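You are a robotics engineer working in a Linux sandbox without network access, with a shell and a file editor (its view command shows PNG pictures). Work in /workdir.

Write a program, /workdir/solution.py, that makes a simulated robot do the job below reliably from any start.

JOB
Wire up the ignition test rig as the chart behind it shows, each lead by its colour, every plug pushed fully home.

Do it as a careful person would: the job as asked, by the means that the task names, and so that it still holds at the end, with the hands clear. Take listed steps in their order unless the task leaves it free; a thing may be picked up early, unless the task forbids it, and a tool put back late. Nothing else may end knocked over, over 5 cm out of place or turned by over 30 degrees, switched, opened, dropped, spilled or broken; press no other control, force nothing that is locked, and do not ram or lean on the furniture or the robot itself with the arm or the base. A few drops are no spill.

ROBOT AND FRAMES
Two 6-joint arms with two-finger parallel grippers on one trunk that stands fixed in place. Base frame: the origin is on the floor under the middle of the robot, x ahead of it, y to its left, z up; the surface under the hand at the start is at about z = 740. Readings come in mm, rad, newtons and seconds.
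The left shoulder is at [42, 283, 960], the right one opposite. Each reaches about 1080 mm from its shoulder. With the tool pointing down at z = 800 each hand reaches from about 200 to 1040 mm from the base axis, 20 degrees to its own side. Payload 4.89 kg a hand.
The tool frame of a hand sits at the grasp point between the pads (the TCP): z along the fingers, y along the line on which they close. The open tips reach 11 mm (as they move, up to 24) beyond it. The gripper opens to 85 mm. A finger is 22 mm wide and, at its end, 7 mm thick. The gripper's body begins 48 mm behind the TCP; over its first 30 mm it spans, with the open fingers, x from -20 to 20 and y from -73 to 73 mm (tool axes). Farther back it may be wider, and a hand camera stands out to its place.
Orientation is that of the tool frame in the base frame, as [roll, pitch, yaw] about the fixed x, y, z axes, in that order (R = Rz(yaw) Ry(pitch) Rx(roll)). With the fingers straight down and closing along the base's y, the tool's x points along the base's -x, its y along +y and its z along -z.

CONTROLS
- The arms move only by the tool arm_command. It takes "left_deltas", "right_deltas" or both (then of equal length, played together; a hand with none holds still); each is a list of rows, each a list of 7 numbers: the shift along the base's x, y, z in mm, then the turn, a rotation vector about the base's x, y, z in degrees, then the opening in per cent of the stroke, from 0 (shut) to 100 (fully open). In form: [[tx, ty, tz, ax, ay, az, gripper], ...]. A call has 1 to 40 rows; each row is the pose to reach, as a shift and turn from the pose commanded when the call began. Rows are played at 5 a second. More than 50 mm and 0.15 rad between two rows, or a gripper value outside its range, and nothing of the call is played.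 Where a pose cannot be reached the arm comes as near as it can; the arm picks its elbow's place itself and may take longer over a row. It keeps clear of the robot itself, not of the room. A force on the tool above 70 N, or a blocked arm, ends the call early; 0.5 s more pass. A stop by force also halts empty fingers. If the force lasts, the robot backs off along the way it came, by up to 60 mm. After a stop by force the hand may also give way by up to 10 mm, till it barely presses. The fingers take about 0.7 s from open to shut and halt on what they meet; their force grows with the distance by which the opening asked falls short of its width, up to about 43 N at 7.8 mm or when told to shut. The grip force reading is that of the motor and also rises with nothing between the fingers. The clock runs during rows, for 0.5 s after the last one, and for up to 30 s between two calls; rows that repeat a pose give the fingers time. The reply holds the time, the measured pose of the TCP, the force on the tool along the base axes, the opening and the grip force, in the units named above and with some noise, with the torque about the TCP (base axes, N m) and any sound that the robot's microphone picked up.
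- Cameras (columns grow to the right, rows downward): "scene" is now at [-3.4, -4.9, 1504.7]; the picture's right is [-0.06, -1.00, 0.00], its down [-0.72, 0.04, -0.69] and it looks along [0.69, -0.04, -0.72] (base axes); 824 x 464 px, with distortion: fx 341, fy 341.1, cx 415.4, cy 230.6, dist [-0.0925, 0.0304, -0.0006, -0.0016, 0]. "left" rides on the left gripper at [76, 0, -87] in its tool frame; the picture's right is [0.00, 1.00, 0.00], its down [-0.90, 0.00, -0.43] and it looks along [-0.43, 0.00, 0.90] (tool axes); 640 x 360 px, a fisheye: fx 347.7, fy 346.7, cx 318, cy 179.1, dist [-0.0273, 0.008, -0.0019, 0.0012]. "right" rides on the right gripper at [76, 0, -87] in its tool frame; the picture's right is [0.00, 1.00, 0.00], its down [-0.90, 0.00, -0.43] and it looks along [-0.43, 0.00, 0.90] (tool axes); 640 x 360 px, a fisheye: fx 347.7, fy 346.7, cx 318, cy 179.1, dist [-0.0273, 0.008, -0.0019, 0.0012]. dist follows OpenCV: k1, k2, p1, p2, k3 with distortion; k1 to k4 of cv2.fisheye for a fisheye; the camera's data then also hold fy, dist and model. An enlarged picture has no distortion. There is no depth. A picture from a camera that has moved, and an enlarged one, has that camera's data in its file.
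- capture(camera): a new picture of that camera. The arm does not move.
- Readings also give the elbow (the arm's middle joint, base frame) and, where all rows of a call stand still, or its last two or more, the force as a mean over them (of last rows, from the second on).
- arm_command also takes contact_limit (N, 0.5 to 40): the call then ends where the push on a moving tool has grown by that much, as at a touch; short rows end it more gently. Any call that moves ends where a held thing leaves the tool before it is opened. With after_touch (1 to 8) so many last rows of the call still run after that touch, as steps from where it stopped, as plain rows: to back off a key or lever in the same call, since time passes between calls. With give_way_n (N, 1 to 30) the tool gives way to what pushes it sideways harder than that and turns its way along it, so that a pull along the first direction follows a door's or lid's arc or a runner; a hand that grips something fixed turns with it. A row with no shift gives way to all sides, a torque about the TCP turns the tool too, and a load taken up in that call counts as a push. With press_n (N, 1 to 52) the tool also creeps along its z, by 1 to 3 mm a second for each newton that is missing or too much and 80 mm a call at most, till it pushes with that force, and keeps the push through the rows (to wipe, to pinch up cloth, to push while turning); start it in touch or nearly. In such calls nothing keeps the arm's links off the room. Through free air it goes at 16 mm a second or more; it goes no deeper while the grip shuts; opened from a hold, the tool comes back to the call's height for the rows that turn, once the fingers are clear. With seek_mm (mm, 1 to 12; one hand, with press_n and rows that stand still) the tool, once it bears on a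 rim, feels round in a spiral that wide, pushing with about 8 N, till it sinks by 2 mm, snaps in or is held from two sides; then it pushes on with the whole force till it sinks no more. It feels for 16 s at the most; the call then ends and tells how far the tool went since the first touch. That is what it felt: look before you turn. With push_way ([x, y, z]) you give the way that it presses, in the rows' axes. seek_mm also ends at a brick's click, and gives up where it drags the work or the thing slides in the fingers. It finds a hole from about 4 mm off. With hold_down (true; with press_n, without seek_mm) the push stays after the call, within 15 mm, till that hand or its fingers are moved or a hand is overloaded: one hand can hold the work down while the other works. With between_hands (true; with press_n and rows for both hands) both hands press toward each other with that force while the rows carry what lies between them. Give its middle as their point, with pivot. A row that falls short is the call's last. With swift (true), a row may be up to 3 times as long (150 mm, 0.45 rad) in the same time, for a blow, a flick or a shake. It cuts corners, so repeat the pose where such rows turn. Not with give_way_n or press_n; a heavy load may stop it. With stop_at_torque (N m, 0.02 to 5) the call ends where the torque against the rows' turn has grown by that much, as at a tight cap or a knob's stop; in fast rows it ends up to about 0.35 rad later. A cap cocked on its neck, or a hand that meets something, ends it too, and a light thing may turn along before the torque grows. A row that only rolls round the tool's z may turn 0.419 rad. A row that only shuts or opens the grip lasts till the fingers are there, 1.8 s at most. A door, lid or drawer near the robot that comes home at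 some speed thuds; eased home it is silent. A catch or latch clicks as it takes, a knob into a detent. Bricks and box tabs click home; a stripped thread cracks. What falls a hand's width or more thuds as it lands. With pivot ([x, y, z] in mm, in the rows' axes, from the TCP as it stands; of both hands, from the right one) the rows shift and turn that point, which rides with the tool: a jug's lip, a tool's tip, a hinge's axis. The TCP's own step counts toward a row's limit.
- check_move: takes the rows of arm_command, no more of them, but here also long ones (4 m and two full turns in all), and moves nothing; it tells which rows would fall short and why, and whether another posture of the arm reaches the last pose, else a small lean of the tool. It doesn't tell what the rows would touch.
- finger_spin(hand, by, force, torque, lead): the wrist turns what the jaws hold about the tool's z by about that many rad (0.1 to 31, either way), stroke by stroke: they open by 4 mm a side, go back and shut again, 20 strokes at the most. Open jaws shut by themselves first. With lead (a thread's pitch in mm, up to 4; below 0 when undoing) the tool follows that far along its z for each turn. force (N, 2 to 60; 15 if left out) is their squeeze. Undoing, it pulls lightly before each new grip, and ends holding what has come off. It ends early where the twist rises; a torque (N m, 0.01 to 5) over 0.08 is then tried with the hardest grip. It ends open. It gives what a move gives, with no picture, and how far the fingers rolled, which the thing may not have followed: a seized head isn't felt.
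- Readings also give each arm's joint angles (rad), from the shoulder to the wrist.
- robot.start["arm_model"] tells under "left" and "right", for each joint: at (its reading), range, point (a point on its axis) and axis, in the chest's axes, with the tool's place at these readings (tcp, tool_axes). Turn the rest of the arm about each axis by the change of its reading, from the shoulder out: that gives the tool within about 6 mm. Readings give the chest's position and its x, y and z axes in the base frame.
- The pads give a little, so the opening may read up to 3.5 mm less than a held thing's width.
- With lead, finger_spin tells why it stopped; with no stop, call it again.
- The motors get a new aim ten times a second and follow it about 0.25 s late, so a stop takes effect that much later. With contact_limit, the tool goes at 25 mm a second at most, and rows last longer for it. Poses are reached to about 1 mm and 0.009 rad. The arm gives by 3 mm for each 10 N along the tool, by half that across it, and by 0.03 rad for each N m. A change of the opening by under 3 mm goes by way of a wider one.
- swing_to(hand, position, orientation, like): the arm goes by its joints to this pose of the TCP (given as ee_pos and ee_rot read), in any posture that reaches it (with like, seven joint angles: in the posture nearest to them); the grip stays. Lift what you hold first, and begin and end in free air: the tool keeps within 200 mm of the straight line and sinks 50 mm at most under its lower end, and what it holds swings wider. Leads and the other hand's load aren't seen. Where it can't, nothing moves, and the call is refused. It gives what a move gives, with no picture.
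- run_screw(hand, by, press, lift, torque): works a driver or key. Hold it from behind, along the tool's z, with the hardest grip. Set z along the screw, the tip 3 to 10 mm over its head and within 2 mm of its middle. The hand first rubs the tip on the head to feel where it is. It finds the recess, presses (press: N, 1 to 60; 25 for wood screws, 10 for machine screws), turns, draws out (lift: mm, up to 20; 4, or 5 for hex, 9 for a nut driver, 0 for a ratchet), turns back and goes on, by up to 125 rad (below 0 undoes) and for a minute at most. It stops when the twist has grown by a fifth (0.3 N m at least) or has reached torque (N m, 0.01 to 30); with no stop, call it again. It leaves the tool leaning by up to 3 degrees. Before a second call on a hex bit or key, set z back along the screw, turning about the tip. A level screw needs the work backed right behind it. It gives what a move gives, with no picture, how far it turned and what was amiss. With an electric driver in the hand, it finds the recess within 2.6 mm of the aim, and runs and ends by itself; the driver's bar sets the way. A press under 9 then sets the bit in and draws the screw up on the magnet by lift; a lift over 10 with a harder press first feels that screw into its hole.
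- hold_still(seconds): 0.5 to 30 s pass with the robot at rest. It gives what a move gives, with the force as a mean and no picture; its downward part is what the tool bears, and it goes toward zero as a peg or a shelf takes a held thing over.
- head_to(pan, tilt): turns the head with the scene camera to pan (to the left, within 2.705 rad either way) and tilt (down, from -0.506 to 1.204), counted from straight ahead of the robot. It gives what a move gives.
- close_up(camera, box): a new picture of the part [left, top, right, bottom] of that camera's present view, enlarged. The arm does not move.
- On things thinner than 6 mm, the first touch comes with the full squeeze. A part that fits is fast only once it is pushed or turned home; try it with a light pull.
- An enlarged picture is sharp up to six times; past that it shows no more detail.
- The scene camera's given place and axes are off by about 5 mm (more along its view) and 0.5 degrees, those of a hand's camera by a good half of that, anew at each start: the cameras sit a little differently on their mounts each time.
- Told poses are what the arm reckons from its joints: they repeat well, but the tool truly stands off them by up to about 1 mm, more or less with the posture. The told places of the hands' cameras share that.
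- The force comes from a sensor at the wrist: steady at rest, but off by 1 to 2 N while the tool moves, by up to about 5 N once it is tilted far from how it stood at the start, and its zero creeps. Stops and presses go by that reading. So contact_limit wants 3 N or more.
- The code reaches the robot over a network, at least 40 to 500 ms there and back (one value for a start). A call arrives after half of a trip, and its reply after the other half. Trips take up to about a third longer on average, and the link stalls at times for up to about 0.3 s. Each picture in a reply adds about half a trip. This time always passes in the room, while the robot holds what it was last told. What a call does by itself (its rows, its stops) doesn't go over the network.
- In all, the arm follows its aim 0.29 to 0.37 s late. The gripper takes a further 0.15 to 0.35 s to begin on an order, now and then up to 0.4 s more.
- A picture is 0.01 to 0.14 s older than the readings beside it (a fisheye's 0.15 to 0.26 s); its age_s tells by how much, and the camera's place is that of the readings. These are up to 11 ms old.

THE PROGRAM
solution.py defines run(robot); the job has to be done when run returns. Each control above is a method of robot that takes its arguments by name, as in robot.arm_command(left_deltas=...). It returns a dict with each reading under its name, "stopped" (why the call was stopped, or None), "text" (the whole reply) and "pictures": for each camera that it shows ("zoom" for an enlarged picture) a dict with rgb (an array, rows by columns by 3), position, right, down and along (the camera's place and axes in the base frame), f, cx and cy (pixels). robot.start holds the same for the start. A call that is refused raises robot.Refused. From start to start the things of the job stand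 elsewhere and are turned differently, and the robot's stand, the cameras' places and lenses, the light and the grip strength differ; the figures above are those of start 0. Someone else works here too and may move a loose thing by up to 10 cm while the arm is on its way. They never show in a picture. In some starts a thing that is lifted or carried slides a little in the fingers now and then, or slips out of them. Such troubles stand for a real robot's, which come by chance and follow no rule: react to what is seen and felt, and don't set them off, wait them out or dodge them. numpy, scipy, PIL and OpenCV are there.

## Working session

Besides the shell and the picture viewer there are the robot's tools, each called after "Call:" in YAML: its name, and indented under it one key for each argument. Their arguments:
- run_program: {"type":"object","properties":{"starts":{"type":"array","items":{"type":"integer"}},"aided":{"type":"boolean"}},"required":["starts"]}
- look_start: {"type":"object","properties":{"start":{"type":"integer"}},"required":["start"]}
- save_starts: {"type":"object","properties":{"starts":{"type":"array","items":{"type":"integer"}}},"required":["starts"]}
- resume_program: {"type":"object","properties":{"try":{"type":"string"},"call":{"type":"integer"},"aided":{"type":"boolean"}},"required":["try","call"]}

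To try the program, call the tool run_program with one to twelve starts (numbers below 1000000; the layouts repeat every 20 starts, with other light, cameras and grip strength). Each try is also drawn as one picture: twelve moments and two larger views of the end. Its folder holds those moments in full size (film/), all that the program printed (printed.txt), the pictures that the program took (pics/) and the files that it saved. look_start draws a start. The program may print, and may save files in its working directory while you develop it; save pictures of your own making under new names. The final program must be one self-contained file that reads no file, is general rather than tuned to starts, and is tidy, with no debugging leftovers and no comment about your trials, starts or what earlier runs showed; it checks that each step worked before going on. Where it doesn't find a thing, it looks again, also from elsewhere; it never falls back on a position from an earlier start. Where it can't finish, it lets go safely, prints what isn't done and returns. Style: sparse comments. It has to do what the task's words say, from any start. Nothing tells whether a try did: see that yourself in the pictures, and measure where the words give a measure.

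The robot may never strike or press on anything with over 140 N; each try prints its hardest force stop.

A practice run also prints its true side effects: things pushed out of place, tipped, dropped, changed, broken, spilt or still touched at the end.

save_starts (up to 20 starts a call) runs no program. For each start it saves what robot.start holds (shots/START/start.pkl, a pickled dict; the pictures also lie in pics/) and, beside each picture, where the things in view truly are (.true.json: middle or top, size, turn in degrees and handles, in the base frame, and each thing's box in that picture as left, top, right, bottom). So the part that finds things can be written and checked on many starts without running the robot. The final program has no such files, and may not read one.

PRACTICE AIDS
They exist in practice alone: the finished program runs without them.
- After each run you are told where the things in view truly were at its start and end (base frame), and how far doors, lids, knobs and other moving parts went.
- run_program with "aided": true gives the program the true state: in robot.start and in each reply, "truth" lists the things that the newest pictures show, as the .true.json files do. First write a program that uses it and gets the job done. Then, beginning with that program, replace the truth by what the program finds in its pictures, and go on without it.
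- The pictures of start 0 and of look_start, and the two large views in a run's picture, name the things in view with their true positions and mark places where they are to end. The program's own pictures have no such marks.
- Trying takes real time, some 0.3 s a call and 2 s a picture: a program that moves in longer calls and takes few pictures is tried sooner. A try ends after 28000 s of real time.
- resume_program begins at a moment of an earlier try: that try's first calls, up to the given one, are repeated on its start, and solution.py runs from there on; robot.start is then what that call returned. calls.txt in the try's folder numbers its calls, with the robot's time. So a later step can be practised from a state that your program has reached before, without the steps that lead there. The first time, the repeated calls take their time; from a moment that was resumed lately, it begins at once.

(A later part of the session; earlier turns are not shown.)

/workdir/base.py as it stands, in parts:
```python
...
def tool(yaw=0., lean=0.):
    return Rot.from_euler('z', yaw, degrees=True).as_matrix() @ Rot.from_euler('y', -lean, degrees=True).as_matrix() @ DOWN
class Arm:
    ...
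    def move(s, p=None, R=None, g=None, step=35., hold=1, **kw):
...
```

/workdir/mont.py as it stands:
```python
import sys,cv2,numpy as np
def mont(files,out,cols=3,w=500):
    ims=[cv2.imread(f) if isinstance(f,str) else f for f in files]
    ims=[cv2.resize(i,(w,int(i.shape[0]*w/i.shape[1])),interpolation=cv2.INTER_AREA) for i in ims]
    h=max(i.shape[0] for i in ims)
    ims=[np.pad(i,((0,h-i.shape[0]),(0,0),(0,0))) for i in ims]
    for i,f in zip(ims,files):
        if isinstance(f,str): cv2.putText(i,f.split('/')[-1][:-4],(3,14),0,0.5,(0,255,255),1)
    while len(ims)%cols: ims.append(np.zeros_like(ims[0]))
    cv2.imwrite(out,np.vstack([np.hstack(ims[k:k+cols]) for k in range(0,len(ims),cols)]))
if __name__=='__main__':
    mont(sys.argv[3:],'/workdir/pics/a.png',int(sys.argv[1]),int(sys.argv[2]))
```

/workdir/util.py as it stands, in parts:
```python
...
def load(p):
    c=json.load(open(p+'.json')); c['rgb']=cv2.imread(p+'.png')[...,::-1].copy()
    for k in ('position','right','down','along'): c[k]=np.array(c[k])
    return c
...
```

View /workdir/pics/b.png

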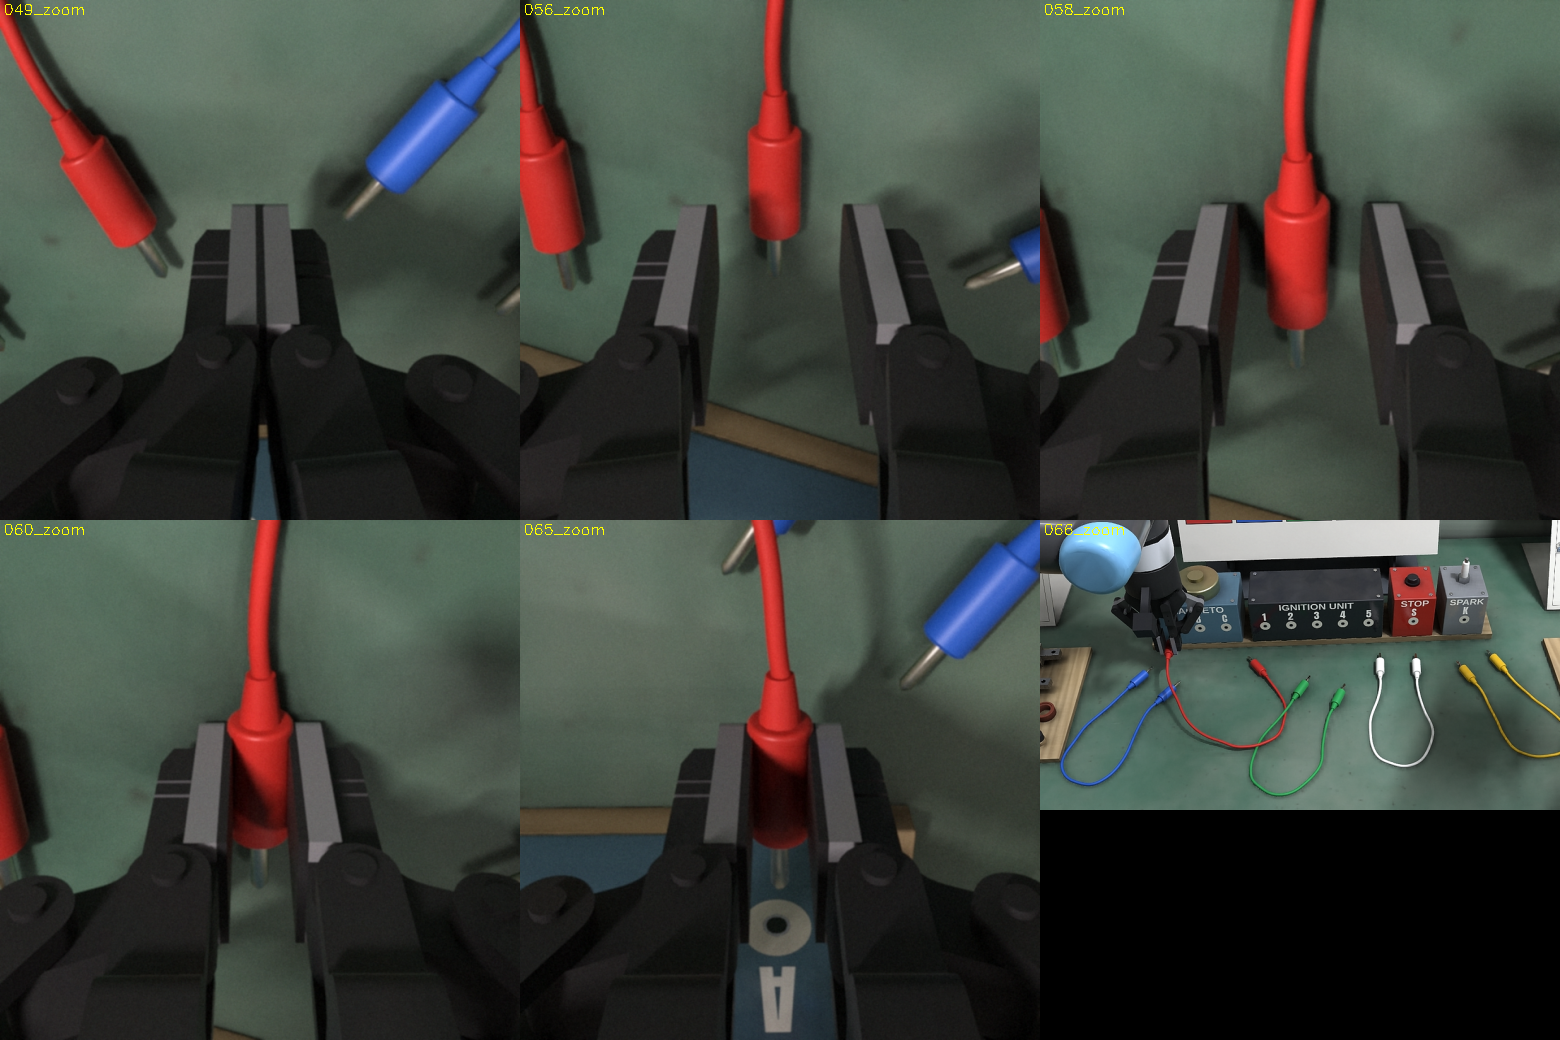

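View /workdir/pics/a.png

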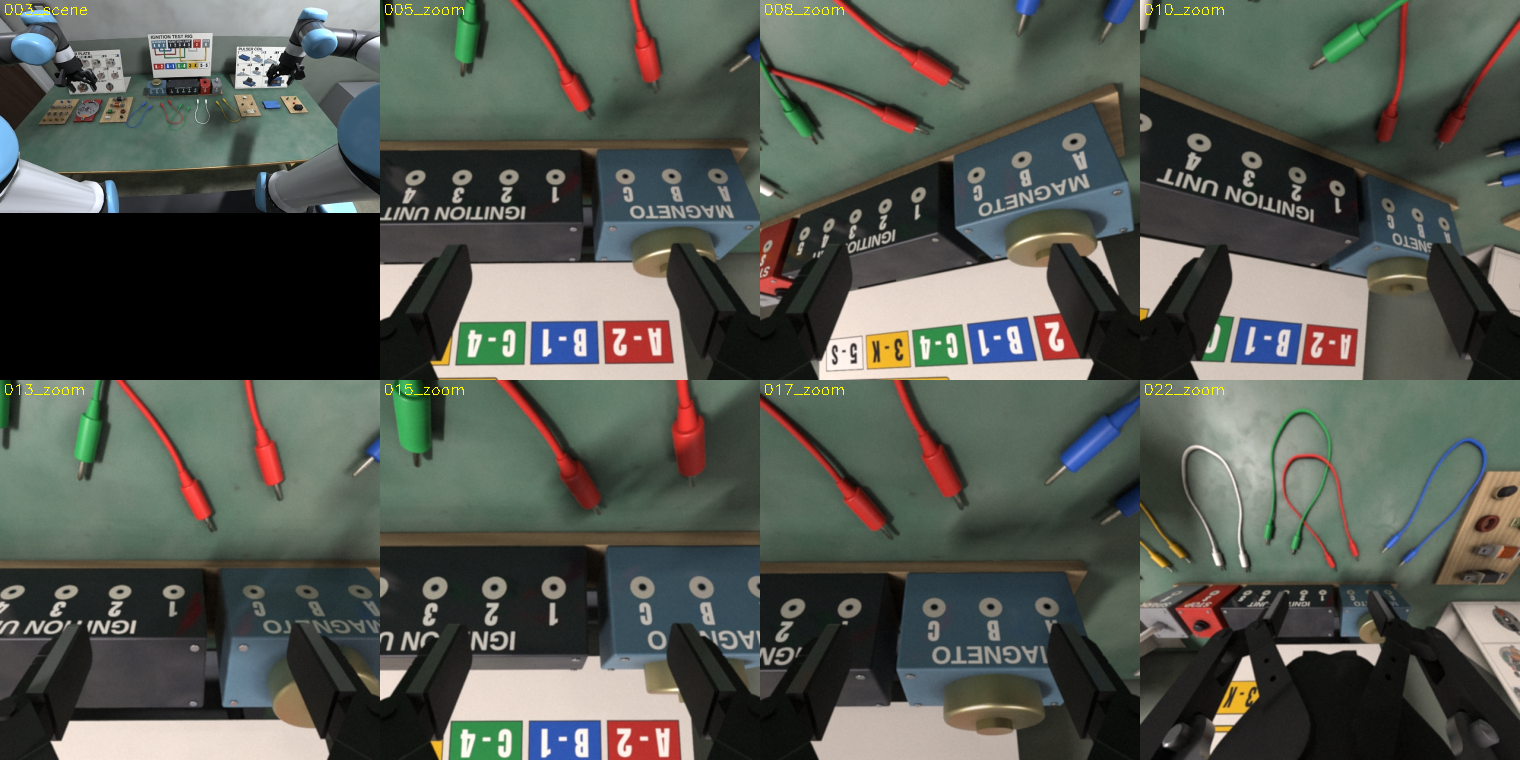

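```bash
cd /workdir; cat > t1.py <<'E'
import numpy as np,cv2,pickle
from scipy.spatial.transform import Rotation as Rot
from scipy.optimize import least_squares
data=pickle.load(open('runs/003_start0/cal.pkl','rb'))
def pr(c,P,m=np.zeros(7)):
    R=np.column_stack([c['right'],c['down'],c['along']]); p=c['position']+R@m[:3]; R=R@Rot.from_rotvec(m[3:6]).as_matrix()
    X=(P-p)@R
    return X[...,:2]/X[...,2:]*c['f']*(1+m[6])+[c['cx'],c['cy']]
ys=np.array([220,180,140,80,40,0,-40,-80,-150,-230])+5.
S=np.stack([np.full(10,815.),ys,np.full(10,786.)],1)
res=.2
g=np.arange(-16,16.01,res);U,V=np.meshgrid(g,g)
t=np.arange(-9.6,9.61,res);r=np.hypot(*np.meshgrid(t,t))
T=(np.clip((8-r)/.4+.5,0,1)*np.clip((r-2.7)/.4+.5,0,1)).astype('f4')
for side in ('left','right'):
    obs=[];pat=[]
    for k,(s,p,R,c) in enumerate([d for d in data if d[0]==side][:7]):
        im=c['rgb'].min(2).astype('f4')
        for i in range(10):
            P=S[i]+U[...,None]*[0,-1,0]+V[...,None]*[0,0,-1]
            uv=pr(c,P).astype('f4')
            if uv[40:-40,40:-40].min()<0 or uv[40:-40,40:-40].max()>639: continue
            w=cv2.remap(im,uv[...,0],uv[...,1],cv2.INTER_LINEAR)
            m=cv2.matchTemplate(w,T,cv2.TM_CCOEFF_NORMED); _,sc,_,(x,y)=cv2.minMaxLoc(m)
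            if sc<.7 or not(0<x<m.shape[1]-1 and 0<y<m.shape[0]-1): continue
            dx=.5*(m[y,x-1]-m[y,x+1])/(m[y,x-1]-2*m[y,x]+m[y,x+1]);dy=.5*(m[y-1,x]-m[y+1,x])/(m[y-1,x]-2*m[y,x]+m[y+1,x])
            u=g[0]-t[0]+(x+dx)*res;v=g[0]-t[0]+(y+dy)*res
            obs.append((c,i,pr(c,S[i]+[0,-u,-v]),k,sc)); pat.append(w[y:y+len(t),x:x+len(t)])
    print(side,len(obs),np.round([o[4] for o in obs],2))
    av=np.mean(pat,0); print([int(av[(r>a)&(r<=a+.25)].mean()) for a in np.arange(1,9.5,.25)])
    for usef in (0,1):
        def f(x):
            m=np.r_[x[:6],x[6]*usef];P=S+x[7:].reshape(10,3)
            return np.r_[np.concatenate([pr(c,P[i],m)-uv for c,i,uv,_,_ in obs]),x[6:]*1e-3]
        o=least_squares(f,np.zeros(37),x_scale='jac'); e=o.fun[:2*len(obs)].reshape(-1,2)
        print('mount',o.x[:3].round(2),np.degrees(o.x[3:6]).round(2),o.x[6].round(4),'rms',e.std().round(2))
        print((S+o.x[7:].reshape(10,3)).round(2).T)
        print([e[[q[3]==k for q in obs]].mean(0).round(2) for k in range(7)])
E
python3 t1.py
```

```text
left 45 [0.94 0.93 0.94 0.96 0.95 0.95 0.95 0.94 0.94 0.93 0.94 0.93 0.92 0.91
 0.9  0.88 0.91 0.92 0.9  0.94 0.94 0.95 0.96 0.94 0.93 0.92 0.95 0.95
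 0.95 0.95 0.95 0.97 0.97 0.96 0.94 0.95 0.95 0.96 0.96 0.93 0.96 0.96
 0.96 0.96 0.96]
[24, 28, 36, 47, 61, 75, 88, 99, 109, 115, 120, 122, 123, 124, 124, 124, 124, 124, 124, 124, 124, 124, 124, 123, 122, 118, 112, 101, 86, 70, 57, 48, 42, 38]
mount [-0.36 -3.26 -4.39] [0.15 0.23 0.32] 0.0 rms 0.15
[[ 810.01  810.08  810.04  810.06  809.98  809.97  809.94  809.88  810.74
   815.  ]
 [ 225.67  185.77  145.84   85.88   45.85    5.79  -34.27  -74.32 -146.4
  -225.  ]
 [ 785.71  785.52  785.49  785.33  785.31  785.17  785.14  785.16  784.19
   786.  ]]
[array([-0.21, -0.08]), array([0.04, 0.04]), array([0.02, 0.07]), array([0.13, 0.18]), array([-0.02,  0.22]), array([-0.04, -0.3 ]), array([ 0.06, -0.16])]
mount [-0.36 -3.27 -4.2 ] [0.15 0.23 0.32] -0.0009 rms 0.15
[[ 809.98  810.07  810.04  810.05  809.97  809.96  809.9   809.78  810.68
   815.  ]
 [ 225.66  185.77  145.84   85.88   45.84    5.79  -34.27  -74.26 -146.44
  -225.  ]
 [ 785.7   785.51  785.48  785.32  785.29  785.16  785.14  785.2   784.21
   786.  ]]
[array([-0.21, -0.08]), array([0.05, 0.04]), array([0.02, 0.07]), array([0.13, 0.18]), array([-0.03,  0.22]), array([-0.03, -0.3 ]), array([ 0.05, -0.16])]
right 22 [0.93 0.94 0.94 0.95 0.87 0.95 0.95 0.95 0.94 0.94 0.89 0.94 0.94 0.95
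 0.96 0.93 0.94 0.94 0.94 0.93 0.94 0.88]
[15, 17, 21, 30, 45, 62, 81, 97, 109, 118, 123, 126, 127, 127, 127, 127, 126, 126, 126, 126, 127, 127, 127, 127, 127, 127, 123, 114, 97, 76, 56, 40, 32, 29]
mount [-0.94 -0.08 -0.5 ] [ 0.12 -0.28  0.  ] 0.0 rms 0.15
[[ 815.    815.    815.    815.    810.44  810.47  810.39  810.05  809.94
   809.88]
 [ 225.    185.    145.     85.     46.3     6.32  -33.72  -73.7  -143.69
  -223.73]
 [ 786.    786.    786.    786.    784.38  784.22  784.16  784.27  784.14
   783.94]]
[array([ 0.03, -0.18]), array([0.01, 0.06]), array([nan, nan]), array([nan, nan]), array([0.22, 0.09]), array([-0.11,  0.07]), array([-0.23, -0.04])]
mount [-0.94 -0.06 -0.36] [ 0.13 -0.28  0.  ] -0.0007 rms 0.15
[[ 815.    815.    815.    815.    810.44  810.48  810.39  810.05  809.93
   809.82]
 [ 225.    185.    145.     85.     46.3     6.32  -33.72  -73.7  -143.69
  -223.7 ]
 [ 786.    786.    786.    786.    784.39  784.24  784.18  784.29  784.17
   784.  ]]
[array([ 0.02, -0.17]), array([0.01, 0.05]), array([nan, nan]), array([nan, nan]), array([0.22, 0.09]), array([-0.11,  0.07]), array([-0.23, -0.04])]/workdir/t1.py:38: RuntimeWarning: Mean of empty slice.
  print([e[[q[3]==k for q in obs]].mean(0).round(2) for k in range(7)])
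numpy/_core/_methods.py:136: RuntimeWarning: invalid value encountered in divide
  ret = um.true_divide(
```

```bash
cd /workdir; cat base.py > solution.py; cat >> solution.py <<'E'
def run(robot):
    robot.start = robot.hold_still(seconds=0.5)
    a = Arm(robot,'left'); a.g=0; a.R=tool()
    def rp(r): return [(t['centre'],t['yaw'],t['tilt']) for t in r.get('truth',[]) if t['name']=='red plug' and t['centre'][2]>760]
    for dy,dz in [(0,0),(0,1.2),(0,-2.2),(2,0)]:
        print('offset',dy,dz)
        a.move([775,225.4+dy,805+dz],step=10)
        for x in [778,780,782,784,786,788,790,792,794,796,798,800]:
            r=a.move([x,225.4+dy,805+dz],hold=2)
            print(x,a.mp,r['left_mean force'],r['left_wrist_torque'],a.w,[l for l in r['text'].split('\n') if 'sound' in l or 'click' in l or 'heard' in l])
            if abs(r['left_mean force'][0])>(25 if dy==dz==0 else 12): break
        r=robot.close_up(camera='left', box=[250,200,390,360]); print(rp(r))
        for x in [a.p[0]-3,a.p[0]-6,a.p[0]-9,770]:
            r=a.move([x,225.4+dy,805+dz],hold=2,step=5)
            print('  back',x,a.mp,r['left_mean force'])
E
```

```text
(no output)
```

Call:
resume_program:
  try: "runs/003_start0"
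  call: 53
  aided: true

```text
start 0: the program ran to its end; ended at 172 s after 73 calls; force stops 0; side effects: red lead a is still touched; picture: runs/004_start0/film.png
truly, at the start (base frame, mm): red lead middle [639.0, 76.0, 744.0]; red plug middle [729.0, 153.0, 746.0], turned -65.0 degrees; red plug middle [756.0, 103.0, 746.0], turned -63.0 degrees; blue lead middle [628.0, 307.0, 743.0]; blue plug middle [746.0, 274.0, 746.0], turned -125.0 degrees; blue plug middle [714.0, 228.0, 746.0], turned -125.0 degrees; green lead middle [596.0, 46.0, 743.0]; green plug middle [714.0, 28.0, 747.0], turned -112.0 degrees; green plug middle [692.0, -24.0, 746.0], turned -112.0 degrees; yellow lead middle [637.0, -291.0, 743.0]; yellow plug middle [732.0, -220.0, 746.0], turned -67.0 degrees; yellow plug middle [754.0, -271.0, 746.0], turned -67.0 degrees; white lead middle [637.0, -109.0, 743.0]; white plug middle [754.0, -90.0, 746.0], turned -94.0 degrees; white plug middle [750.0, -145.0, 746.0], turned -94.0 degrees; black grommet middle [625.0, 393.0, 760.0], turned 90.0 degrees
truly, at the end (base frame, mm): red lead middle [663.0, 141.0, 755.0]; red plug middle [774.0, 228.0, 785.0], turned -90.0 degrees; red plug middle [769.0, 94.0, 746.0], turned -66.0 degrees; blue lead middle [628.0, 307.0, 743.0]; blue plug middle [746.0, 274.0, 746.0], turned -125.0 degrees; blue plug middle [714.0, 228.0, 746.0], turned -125.0 degrees; green lead middle [597.0, 53.0, 743.0]; green plug middle [712.0, 37.0, 746.0], turned -124.0 degrees; green plug middle [692.0, -24.0, 746.0], turned -112.0 degrees; yellow lead middle [637.0, -291.0, 743.0]; yellow plug middle [732.0, -220.0, 746.0], turned -67.0 degrees; yellow plug middle [754.0, -271.0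, 746.0], turned -67.0 degrees; white lead middle [637.0, -109.0, 743.0]; white plug middle [754.0, -90.0, 746.0], turned -94.0 degrees; white plug middle [750.0, -145.0, 746.0], turned -94.0 degrees; brown oil seal middle [675.0, 397.0, 755.0], turned 90.0 degrees
6, -1.19, -3.39]
  back 794.0 [794.9 225.  804.1] [3.51, -0.84, -5.39]
  back 791.0 [793.3 225.  804.2] [7.86, -1.31, -6.32]
  back 770 [770.1 225.1 806.4] [0.18, 0.35, -0.13]
offset 0 -2.2
778 [777.8 225.9 802.7] [-0.06, 0.24, 0.01] [-0.05, -0.05, 0.0] 12.9 []
780 [779.6 225.6 802.6] [-0.7, 0.08, 0.15] [-0.08, -0.03, -0.03] 12.9 []
782 [780.4 225.3 803.1] [-4.76, 0.07, 1.63] [-0.1, 0.01, -0.03] 12.9 []
784 [783.6 225.1 803.9] [-3.08, -0.89, 2.35] [-0.11, -0.12, -0.04] 12.9 []
786 [785.2 225.  804. ] [-3.03, -1.38, 1.98] [-0.14, -0.06, -0.06] 12.9 []
788 [787.2 224.7 804.1] [-2.76, 0.31, 2.53] [-0.04, -0.13, 0.01] 12.9 []
790 [788.6 225.1 804. ] [-4.77, -1.37, 3.66] [-0.08, -0.08, -0.03] 12.9 []
792 [789.7 225.  804.1] [-7.89, -0.94, 4.16] [-0.1, -0.04, -0.04] 12.9 []
794 [790.9 225.  804. ] [-10.79, -0.2, 4.71] [-0.16, 0.0, -0.02] 12.9 []
796 [793.6 224.8 804.3] [-8.47, -0.46, 4.4] [-0.11, -0.03, -0.03] 12.9 ['heard: snap']
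798 [794.9 224.8 804.3] [-10.09, -0.58, 4.44] [-0.09, -0.02, -0.05] 12.9 []
800 [795.  224.8 804.3] [-18.04, 0.11, 7.21] [-0.07, 0.12, -0.01] 12.9 []
[([799.0, 225.0, 785.0], -90.0, 90)]
  back 797.0 [794.9 224.8 804.2] [-8.07, -0.86, 5.83]
  back 794.0 [794.7 224.8 804. ] [1.99, -0.53, 2.19]
  back 791.0 [793.1 224.9 803.7] [7.89, -0.75, 1.05]
  back 770 [769.9 225.4 802.6] [0.09, 0.36, -0.08]
offset 2 0
778 [777.3 226.8 804.6] [-0.15, 0.31, -0.09] [-0.1, -0.04, -0.01] 12.9 []
780 [779.  227.7 804.5] [-1.89, -0.48, 0.14] [-0.09, -0.03, -0.04] 12.9 []
782 [780.3 226.3 804.2] [-7.61, -1.22, 0.59] [-0.15, 0.08, -0.09] 12.9 []
784 [782.7 225.2 804.3] [-3.85, -4.59, -2.49] [-0.2, 0.08, -0.17] 12.9 []
786 [784.6 225.4 804.2] [-4.7, -4.48, -2.17] [-0.17, 0.1, -0.15] 12.9 []
788 [786.6 225.4 804. ] [-3.03, -4.33, -2.08] [-0.19, 0.08, -0.15] 12.9 []
790 [788.5 225.3 804.2] [-4.52, -4.63, -1.51] [-0.17, 0.06, -0.15] 12.9 []
792 [789.7 225.1 804.3] [-6.7, -4.1, -0.95] [-0.2, 0.11, -0.13] 12.9 []
794 [790.6 225.3 804.3] [-9.98, -3.77, -0.34] [-0.17, 0.17, -0.11] 12.9 []
796 [793.1 225.2 804.2] [-8.24, -5.9, -0.69] [-0.18, 0.14, -0.17] 12.9 []
798 [794.8 225.  804.2] [-9.09, -3.98, -0.96] [-0.14, 0.19, -0.1] 12.9 ['heard: snap']
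800 [794.8 225.  804.2] [-16.68, -5.24, 0.58] [-0.19, 0.26, -0.11] 12.9 []
[([799.0, 225.0, 785.0], -90.0, 90)]
  back 797.0 [794.8 225.  804.2] [-6.74, -4.38, -1.06]
  back 794.0 [794.7 225.1 804.1] [2.69, -5.5, -2.93]
  back 791.0 [793.4 225.4 803.9] [8.13, -6.07, -4.55]
  back 770 [769.7 227.6 804.6] [0.15, 0.47, 0.19]
```

```bash
cd /workdir; ls runs; cat runs/004*/printed.txt; python3 mont.py 4 400 runs/004*/pics/*zoom.png
```

```text
002_start0
003_start0
004_start0
offset 0 0
778 [777.7 225.4 805.1] [-0.1, 0.33, -0.36] [-0.07, -0.05, 0.01] 12.9 []
780 [779.6 225.1 805. ] [0.08, 0.56, -0.06] [-0.12, -0.04, 0.0] 12.9 []
782 [781.6 225.  804.5] [-1.36, -0.25, -1.64] [-0.06, 0.0, -0.03] 12.9 []
784 [783.2 224.8 803.9] [-2.15, 0.1, -1.07] [-0.09, 0.03, -0.01] 12.9 []
786 [784.3 225.  804.2] [-3.59, -1.61, -1.49] [-0.09, 0.06, -0.05] 12.9 []
788 [786.7 224.9 804.1] [-2.52, -0.48, -1.21] [-0.07, 0.07, 0.0] 12.9 []
790 [788.3 225.  804.4] [-3.85, -1.36, -1.05] [-0.09, 0.04, -0.05] 12.9 []
792 [789.6 225.1 804.1] [-6.52, -1.2, -0.5] [-0.09, 0.09, -0.06] 12.9 []
794 [790.4 225.1 804.5] [-9.35, -0.77, -0.1] [-0.12, 0.16, -0.05] 12.9 []
796 [792.7 224.9 804.4] [-8.28, -0.83, -0.32] [-0.13, 0.12, -0.04] 12.9 []
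798 [794.9 224.9 804.1] [-9.95, -0.8, -0.64] [-0.07, 0.15, -0.03] 12.9 ['heard: snap']
800 [794.9 224.9 804.2] [-16.71, -0.07, 0.52] [-0.15, -0.27, 0.13] 12.9 []
[([799.0, 225.0, 785.0], -90.0, 90)]
  back 797.0 [794.9 224.9 804.2] [-6.48, -1.39, -1.21]
  back 794.0 [794.8 224.9 804. ] [3.58, -0.63, -3.25]
  back 791.0 [793.2 224.9 804.1] [8.22, -1.23, -4.09]
  back 770 [769.7 225.1 805. ] [0.16, 0.29, -0.22]
offset 0 1.2
778 [778.1 225.7 805.8] [-0.21, 0.31, -0.17] [-0.07, -0.06, -0.01] 12.9 []
780 [779.7 225.4 805.5] [-1.29, 0.29, -0.57] [-0.1, 0.05, -0.01] 12.9 []
782 [780.2 225.1 805.6] [-5.61, 0.42, -2.16] [-0.07, 0.12, -0.02] 12.9 []
784 [783.3 225.  804.4] [-3.55, -0.9, -3.8] [-0.09, 0.08, -0.05] 12.9 []
786 [784.1 224.9 804.5] [-3.63, -1.6, -3.93] [-0.13, 0.13, -0.07] 12.9 []
788 [786.4 224.9 804.3] [-2.82, -1.4, -3.9] [-0.13, 0.1, -0.06] 12.9 []
790 [788.1 225.1 804.2] [-3.98, -1.72, -3.71] [-0.1, 0.09, -0.07] 12.9 []
792 [789.8 225.  804.5] [-6.99, -1.2, -2.99] [-0.11, 0.14, -0.05] 12.9 []
794 [790.6 224.8 804.3] [-9.74, -0.73, -2.45] [-0.12, 0.15, -0.03] 12.9 []
796 [793.  224.9 804.4] [-8.15, -0.81, -2.92] [-0.11, 0.15, -0.03] 12.9 []
798 [795.  225.  804.2] [-10.75, -0.67, -3.2] [-0.11, 0.21, -0.02] 12.9 ['heard: snap']
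800 [795.1 224.9 804.2] [-16.93, -0.05, -2.03] [-0.09, -0.36, -0.18] 12.9 []
[([799.0, 225.0, 785.0], -90.0, 90)]
  back 797.0 [795.  225.  804.2] [-6.66, -1.19, -3.39]
  back 794.0 [794.9 225.  804.1] [3.51, -0.84, -5.39]
  back 791.0 [793.3 225.  804.2] [7.86, -1.31, -6.32]
  back 770 [770.1 225.1 806.4] [0.18, 0.35, -0.13]
offset 0 -2.2
778 [777.8 225.9 802.7] [-0.06, 0.24, 0.01] [-0.05, -0.05, 0.0] 12.9 []
780 [779.6 225.6 802.6] [-0.7, 0.08, 0.15] [-0.08, -0.03, -0.03] 12.9 []
782 [780.4 225.3 803.1] [-4.76, 0.07, 1.63] [-0.1, 0.01, -0.03] 12.9 []
784 [783.6 225.1 803.9] [-3.08, -0.89, 2.35] [-0.11, -0.12, -0.04] 12.9 []
786 [785.2 225.  804. ] [-3.03, -1.38, 1.98] [-0.14, -0.06, -0.06] 12.9 []
788 [787.2 224.7 804.1] [-2.76, 0.31, 2.53] [-0.04, -0.13, 0.01] 12.9 []
790 [788.6 225.1 804. ] [-4.77, -1.37, 3.66] [-0.08, -0.08, -0.03] 12.9 []
792 [789.7 225.  804.1] [-7.89, -0.94, 4.16] [-0.1, -0.04, -0.04] 12.9 []
794 [790.9 225.  804. ] [-10.79, -0.2, 4.71] [-0.16, 0.0, -0.02] 12.9 []
796 [793.6 224.8 804.3] [-8.47, -0.46, 4.4] [-0.11, -0.03, -0.03] 12.9 ['heard: snap']
798 [794.9 224.8 804.3] [-10.09, -0.58, 4.44] [-0.09, -0.02, -0.05] 12.9 []
800 [795.  224.8 804.3] [-18.04, 0.11, 7.21] [-0.07, 0.12, -0.01] 12.9 []
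[([799.0, 225.0, 785.0], -90.0, 90)]
  back 797.0 [794.9 224.8 804.2] [-8.07, -0.86, 5.83]
  back 794.0 [794.7 224.8 804. ] [1.99, -0.53, 2.19]
  back 791.0 [793.1 224.9 803.7] [7.89, -0.75, 1.05]
  back 770 [769.9 225.4 802.6] [0.09, 0.36, -0.08]
offset 2 0
778 [777.3 226.8 804.6] [-0.15, 0.31, -0.09] [-0.1, -0.04, -0.01] 12.9 []
780 [779.  227.7 804.5] [-1.89, -0.48, 0.14] [-0.09, -0.03, -0.04] 12.9 []
782 [780.3 226.3 804.2] [-7.61, -1.22, 0.59] [-0.15, 0.08, -0.09] 12.9 []
784 [782.7 225.2 804.3] [-3.85, -4.59, -2.49] [-0.2, 0.08, -0.17] 12.9 []
786 [784.6 225.4 804.2] [-4.7, -4.48, -2.17] [-0.17, 0.1, -0.15] 12.9 []
788 [786.6 225.4 804. ] [-3.03, -4.33, -2.08] [-0.19, 0.08, -0.15] 12.9 []
790 [788.5 225.3 804.2] [-4.52, -4.63, -1.51] [-0.17, 0.06, -0.15] 12.9 []
792 [789.7 225.1 804.3] [-6.7, -4.1, -0.95] [-0.2, 0.11, -0.13] 12.9 []
794 [790.6 225.3 804.3] [-9.98, -3.77, -0.34] [-0.17, 0.17, -0.11] 12.9 []
796 [793.1 225.2 804.2] [-8.24, -5.9, -0.69] [-0.18, 0.14, -0.17] 12.9 []
798 [794.8 225.  804.2] [-9.09, -3.98, -0.96] [-0.14, 0.19, -0.1] 12.9 ['heard: snap']
800 [794.8 225.  804.2] [-16.68, -5.24, 0.58] [-0.19, 0.26, -0.11] 12.9 []
[([799.0, 225.0, 785.0], -90.0, 90)]
  back 797.0 [794.8 225.  804.2] [-6.74, -4.38, -1.06]
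  back 794.0 [794.7 225.1 804.1] [2.69, -5.5, -2.93]
  back 791.0 [793.4 225.4 803.9] [8.13, -6.07, -4.55]
  back 770 [769.7 227.6 804.6] [0.15, 0.47, 0.19]
```

```bash
cd /workdir; pip list 2>/dev/null | grep -i -E "mujoco|torch|skimage|scikit|numba|matplotlib|pyflakes"; mkdir -p src; cat > src/10_head.py <<'E'
"""Wires the ignition test rig as its chart shows, one banana plug at a time.

Lengths are in mm and angles in degrees, in the robot's base frame.
"""
import itertools

import cv2
import numpy as np
from scipy.optimize import least_squares
from scipy.spatial.transform import Rotation

UP = np.array([0.0, 0.0, 1.0])
BENCH_GUESS = 740.0

SOCKETS = "ABC12345SK"
SOCKET_Y = np.array([220.0, 180, 140, 80, 40, 0, -40, -80, -150, -230])
SOCKET_HEIGHT = 45.0
RING_OUTER, RING_INNER = 8.5, 2.3

PLUG_RADIUS, BODY, PIN, SLEEVE = 6.5, 28.0, 16.0, 10.0
FINGER_REACH = 24.0
STROKE = 85.0


class Trouble(Exception):
    pass


def unit(v):
    return v / np.linalg.norm(v, axis=-1, keepdims=True)


def heading(yaw, pitch=0.0):
    yaw, pitch = np.radians([yaw, pitch])
    return np.array([np.cos(yaw) * np.cos(pitch), np.sin(yaw) * np.cos(pitch), np.sin(pitch)])


def yaw_of(v):
    return np.degrees(np.arctan2(v[1], v[0]))


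def wrap(angle):
    return (angle + 180.0) % 360.0 - 180.0


def tool_axes(yaw=0.0, lean=0.0):
    """Fingers down, camera trailing the heading `yaw`, finger tips swung forward by `lean`."""
    return Rotation.from_euler("ZY", [yaw, -lean], degrees=True).as_matrix() @ np.diag([-1.0, 1.0, -1.0])


def grid(origin, across, down, us, vs):
    return origin + us[None, :, None] * across + vs[:, None, None] * down


class View:
    """A picture with its camera's pose; `mount` corrects that pose (shift, then turn)."""

    def __init__(self, picture, mount=None):
        self.picture = picture
        self.rgb = picture["rgb"]
        self.f = picture["f"]
        self.centre = np.array([picture["cx"], picture["cy"]])
        self.axes = np.column_stack([picture[k] for k in ("right", "down", "along")]).astype(float)
        self.position = np.array(picture["position"], float)
        if mount is not None:
            self.position = self.position + self.axes @ mount[:3]
            self.axes = self.axes @ Rotation.from_rotvec(mount[3:], degrees=True).as_matrix()

    def project(self, points):
        local = (points - self.position) @ self.axes
        return local[..., :2] / np.maximum(local[..., 2:], 1.0) * self.f + self.centre

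    def rays(self, pixels):
        flat = (pixels - self.centre) / self.f
        return unit(np.concatenate([flat, np.ones_like(flat[..., :1])], -1) @ self.axes.T)

    def sample(self, image, points, outside=0.0):
        pixels = self.project(points).astype(np.float32)
        flat = pixels.reshape(-1, pixels.shape[-2], 2) if pixels.ndim > 2 else pixels[None]
        values = cv2.remap(image, flat, None, cv2.INTER_LINEAR, borderValue=(outside,) * 3)
        return values.reshape(pixels.shape[:-1] + image.shape[2:])

    def sees(self, points, margin=0):
        pixels = self.project(points)
        return np.all((pixels >= margin) & (pixels <= np.array(self.rgb.shape[1::-1]) - 1 - margin), -1)


E
cat > src/20_rig.py <<'E'
class Rig:
    """Frame of the socket row: origin in socket 3, x into the sockets, y along the row."""

    def __init__(self, origin, yaw, roll=0.0):
        self.origin, self.yaw, self.roll = np.array(origin, float), yaw, roll
        self.axes = Rotation.from_euler("ZX", [yaw, roll], degrees=True).as_matrix()
        self.inward, self.along = self.axes[:, 0], self.axes[:, 1]
        self.sockets = self.origin + SOCKET_Y[:, None] * self.along
        self.bench = self.origin[2] - SOCKET_HEIGHT

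    def point(self, x, y, height):
        return self.origin + x * self.inward + y * self.along + (height - SOCKET_HEIGHT) * UP

    def local(self, points):
        return (points - self.origin) @ self.axes + SOCKET_HEIGHT * UP


def find_rings(view, rig, half_width, half_height, step, least):
    """Socket rings on the rig's face, as points on that face, best first."""
    us, vs = np.arange(-half_width, half_width, step), np.arange(-half_height, half_height, step)
    face = grid(rig.origin, rig.along, UP, us, vs)
    image = view.sample(view.rgb.min(2).astype(np.float32), face)
    half = int(10.0 / step)
    radius = step * np.hypot(*np.mgrid[-half:half + 1, -half:half + 1])
    edge = max(step, 0.6)
    ring = np.clip((RING_OUTER - radius) / edge + 0.5, 0, 1) * np.clip((radius - RING_INNER) / edge + 0.5, 0, 1)
    score = cv2.matchTemplate(image, ring.astype(np.float32), cv2.TM_CCOEFF_NORMED)
    score = np.pad(np.nan_to_num(score), half)
    peaks = (score == cv2.dilate(score, np.ones((half, half)))) & (score > least) & view.sees(face, 2)
    found = []
    for row, col in sorted(np.argwhere(peaks), key=lambda p: -score[tuple(p)])[:30]:
        patch = image[row - half:row + half + 1, col - half:col + half + 1]
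        if patch.std() < 6 or not view.sees(face[[row - half, row + half], [col - half, col + half]]).all():
            continue
        du, dv = (0.5 * (a - c) / min(a - 2 * b + c, -1e-6)
                  for a, b, c in (score[row, col - 1:col + 2], score[row - 1:row + 2, col]))
        found.append(face[row, col] + step * (du * rig.along + dv * UP))
    return np.array(found).reshape(-1, 3)


def find_rig(view, guess, half_width, half_height, needed):
    """Fits the uneven row of sockets to the rings in one picture."""
    rings = find_rings(view, guess, half_width, half_height, 0.8, 0.55)
    rays = rings - view.position
    level = view.position + rays * (guess.origin[2] - view.position[2]) / rays[:, 2:]
    spots = level[:, 0] + 1j * level[:, 1]
    best, best_score = None, needed - 1
    for a, b in itertools.permutations(spots, 2):
        for i, j in itertools.combinations(range(len(SOCKETS)), 2):
            pitch = (a - b) / (SOCKET_Y[i] - SOCKET_Y[j])
            if j - i < 3 or abs(abs(pitch) - 1) > 0.08 or pitch.imag < 0.8:
                continue
            gaps = np.abs((a + (SOCKET_Y - SOCKET_Y[i]) * pitch)[:, None] - spots)
            hit = gaps.min(1) < 3.0
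            score = hit.sum() - gaps.min(1)[hit].mean() / 3.0
            if score > best_score:
                best, best_score = (SOCKET_Y[hit], spots[gaps.argmin(1)[hit]]), score
    if best is None:
        return None
    pitch, origin = np.polyfit(*best, 1)
    origin = np.array([origin.real, origin.imag, guess.origin[2]])
    return Rig(view.position + (origin - view.position) / abs(pitch), np.degrees(np.angle(pitch)) - 90)


def sight_sockets(view, rig, reach=12.0):
    """Pixels of the free sockets that the picture shows, by socket index."""
    rings = find_rings(view, rig, 260, 26, 0.3, 0.8)
    seen = {}
    for ring in rings:
        gaps = np.linalg.norm(rig.sockets - ring, axis=1)
        if gaps.min() < reach:
            seen.setdefault(int(gaps.argmin()), view.project(ring))
    return seen


def calibrate(pictures, rig):
    """Solves for the hand camera's true mount and the rig's pose together."""
    state = np.r_[np.zeros(6), rig.origin, rig.yaw, 0.0]
    for reach in (14.0, 4.0):
        sightings = [(p, sight_sockets(View(p, state[:6]), rig, reach)) for p in pictures]
        sightings = [(p, seen) for p, seen in sightings if len(seen) >= 2]
        if len(sightings) < 4:
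            return None

        def misses(x):
            sockets = Rig(x[6:9], *x[9:]).sockets
            parts = [(View(p, x[:6]).project(sockets[list(seen)]) - list(seen.values())).ravel()
                     for p, seen in sightings]
            return np.concatenate(parts + [x[:3] / 20, x[3:6] / 2, x[10:]])

        fit = least_squares(misses, state, loss="soft_l1", f_scale=0.5, x_scale="jac")
        state = fit.x
        rig = Rig(state[6:9], *state[9:])
    print('calib', len(sightings), sum(len(s) for _, s in sightings), state.round(2).tolist(), np.abs(fit.fun).mean().round(2))  # DBG
    return (state[:6], rig) if np.median(np.abs(fit.fun)) < 1.0 else None


E
cat > src/50_arm.py <<'E'
CAMERA_IN_TOOL = np.array([76.0, 0.0, -87.0])


def pixel_box(picture, points):
    """The box of a camera's raw frame that holds these points."""
    view = View(picture)
    local = (points - view.position) @ view.axes
    matrix = np.array([[view.f, 0, view.centre[0]], [0, picture.get("fy", view.f), view.centre[1]], [0, 0, 1]])
    dist = np.array(picture.get("dist", np.zeros(5)), float)
    if picture.get("model") == "fisheye":
        pixels = cv2.fisheye.projectPoints(local[None], np.zeros(3), np.zeros(3), matrix, dist)[0][0]
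    else:
        pixels = cv2.projectPoints(local, np.zeros(3), np.zeros(3), matrix, dist)[0][:, 0]
    size = np.array(view.rgb.shape[1::-1])
    low = np.clip(pixels.min(0), 0, size - 40)
    high = np.clip(pixels.max(0), low + 40, size)
    return [int(v) for v in (*low, *high)]


class Arm:
    def __init__(self, robot, side):
        self.robot, self.side = robot, side
        self.sign = 1 if side == "left" else -1
        self.mount = np.zeros(6)
        self.rig = None
        self.read(robot.start)
        self.aim, self.aim_axes = self.position, self.axes
        self.opening = min(self.width, STROKE)
        self.parked = False
        self.lens = robot.start["pictures"][side]
        camera = View(self.lens)
        self.lens_axes = self.axes.T @ camera.axes
        self.lens_offset = self.axes.T @ (camera.position - self.position)

    def read(self, reply):
        self.position = np.array(reply[f"{self.side}_ee_pos"], float)
        self.axes = Rotation.from_euler("xyz", reply[f"{self.side}_ee_rot"]).as_matrix()
        self.width = reply[f"{self.side}_grip_width"]
        self.force = np.array(reply.get(f"{self.side}_mean force") or reply[f"{self.side}_wrist_force"], float)

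    def rows(self, waypoints, step):
        """Rows through the waypoints (position, axes, opening); turns go the short way round."""
        rows = []
        position, axes = self.aim, self.aim_axes
        for target, target_axes, opening in waypoints:
            turn = Rotation.from_matrix(target_axes @ axes.T).as_rotvec()
            count = int(max(1, np.ceil(np.linalg.norm(target - position) / step), np.ceil(np.linalg.norm(turn) / 0.14)))
            for part in np.arange(1, count + 1) / count:
                total = Rotation.from_rotvec(turn * part) * Rotation.from_matrix(axes @ self.aim_axes.T)
                shift = position + (target - position) * part - self.aim
                rows.append([*map(float, shift), *map(float, total.as_rotvec(degrees=True)),
                             float(100 * opening / STROKE)])
            position, axes = target, target_axes
        return rows

    def follow(self, waypoints, step=45.0, rest=0, **options):
        """Plays the waypoints; returns the reply, whose "stopped" tells if they were cut short."""
        rows = self.rows(waypoints, step)
        if len(rows) + rest > 40:
            return self.follow(waypoints, step * 1.25, rest, **options)
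        reply = self.robot.arm_command(**{f"{self.side}_deltas": rows + rows[-1:] * rest}, **options)
        self.read(reply)
        self.parked = False
        self.aim, self.aim_axes, self.opening = waypoints[-1]
        if reply["stopped"]:
            self.aim, self.aim_axes = self.position, self.axes
        return reply

    def move(self, position=None, axes=None, opening=None, **options):
        target = (self.aim if position is None else np.array(position, float),
                  self.aim_axes if axes is None else axes,
                  self.opening if opening is None else opening)
        return self.follow([target], **options)

    def park(self):
        if not self.parked:
            self.move([500.0, 440.0 * self.sign, BENCH_GUESS + 320], tool_axes())
            self.parked = True

    def picture(self, points):
        """An enlarged picture of the hand camera that takes in these points."""
        axes = self.axes @ self.lens_axes
        now = dict(self.lens, position=self.position + self.axes @ self.lens_offset,
                   right=axes[:, 0], down=axes[:, 1], along=axes[:, 2])
        return self.robot.close_up(camera=self.side, box=pixel_box(now, np.array(points)))["pictures"]["zoom"]

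    def look(self, points):
        return View(self.picture(points), self.mount)


E
cat > src/90_test.py <<'E'
def run(robot):
    arms = [Arm(robot, s) for s in ("left", "right")]
    for a in arms: a.park()
    robot.head_to(pan=0.0, tilt=0.8)
    scene = robot.capture(camera="scene")["pictures"]["scene"]
    guess = Rig([810, 0, BENCH_GUESS + SOCKET_HEIGHT], 0)
    box = pixel_box(scene, np.array([guess.point(x, y, 45) for x in (-100, 120) for y in (-380, 380)]))
    view = View(robot.close_up(camera="scene", box=box)["pictures"]["zoom"])
    rig = find_rig(view, guess, 420, 150, 8)
    print('scene rig', rig.origin.round(1), rig.yaw)
    robot.close_up(camera="scene", box=pixel_box(scene, np.array([rig.point(130, y, h) for h in (90, 420) for y in (-220, 220)])))
    for a in arms:
        y = 90 * a.sign
        a.move(rig.point(-170, y * 0.5, 250), tool_axes(rig.yaw, 20), rest=2)
        p = a.picture([rig.point(0, v, h) for v in (-260, 260) for h in (20, 70)])
        r = find_rig(View(p), rig, 300, 60, 7)
        print('hand rig', r.origin.round(1), r.yaw)
        pics = [p]
        for x, dy, h, yaw, lean in [(-100, 70, 160, -30, 30), (-100, -70, 160, 30, 30), (-80, 0, 110, 0, 35), (-70, 20*a.sign, 120, 0, 5)]:
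            a.move(r.point(x, y + dy, h), tool_axes(r.yaw + yaw, lean), rest=2)
            pics.append(a.picture([r.point(0, y + v, hh) for v in (-130, 130) for hh in (30, 60)]))
        a.mount, a.rig = calibrate(pics, r)
        r = a.rig
        a.move(r.point(-170, 130 * a.sign, 260), tool_axes(r.yaw, -10), rest=2)
        a.picture([r.point(x, 130 * a.sign + v, 0) for x in (-300, 0) for v in (-230, 230)])
        a.move(r.point(-90, 130 * a.sign, 120), tool_axes(r.yaw, 0), rest=2)
        a.picture([r.point(x, 130 * a.sign + v, 0) for x in (-180, -40) for v in (-90, 90)])
        a.move(r.point(-90, 20 * a.sign, 120), tool_axes(r.yaw, 0), rest=2)
        a.picture([r.point(x, 20 * a.sign + v, 0) for x in (-180, -40) for v in (-90, 90)])
        a.park()
E
cat src/10* src/20* src/50* src/90_test.py > solution.py
python3 -c "
from solution import *
from util import load
import time
v=View(load('runs/002_start0/pics/003_zoom'));t=time.time()
r=find_rig(v,Rig([850,0,785],0),420,150,8);print(r.origin,r.yaw,time.time()-t)
import pickle
d=pickle.load(open('runs/003_start0/cal.pkl','rb'));t=time.time()
calibrate([x[3] for x in d[:7]],r);print(time.time()-t)
calibrate([x[3] for x in d[:5]],r)
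"
```

```text
[815.47664187   2.54496454 792.01928749] -0.5757780299998387 0.07534551620483398
calib 7 45 [-0.45, -3.24, -4.39, 0.16, 0.23, 0.31, 809.88, 5.75, 785.27, -0.09, 0.06] 0.13
0.506554126739502
calib 5 34 [-1.0, -3.04, -4.45, 0.2, 0.31, 0.13, 810.14, 5.56, 785.37, 0.09, -0.03] 0.09
```

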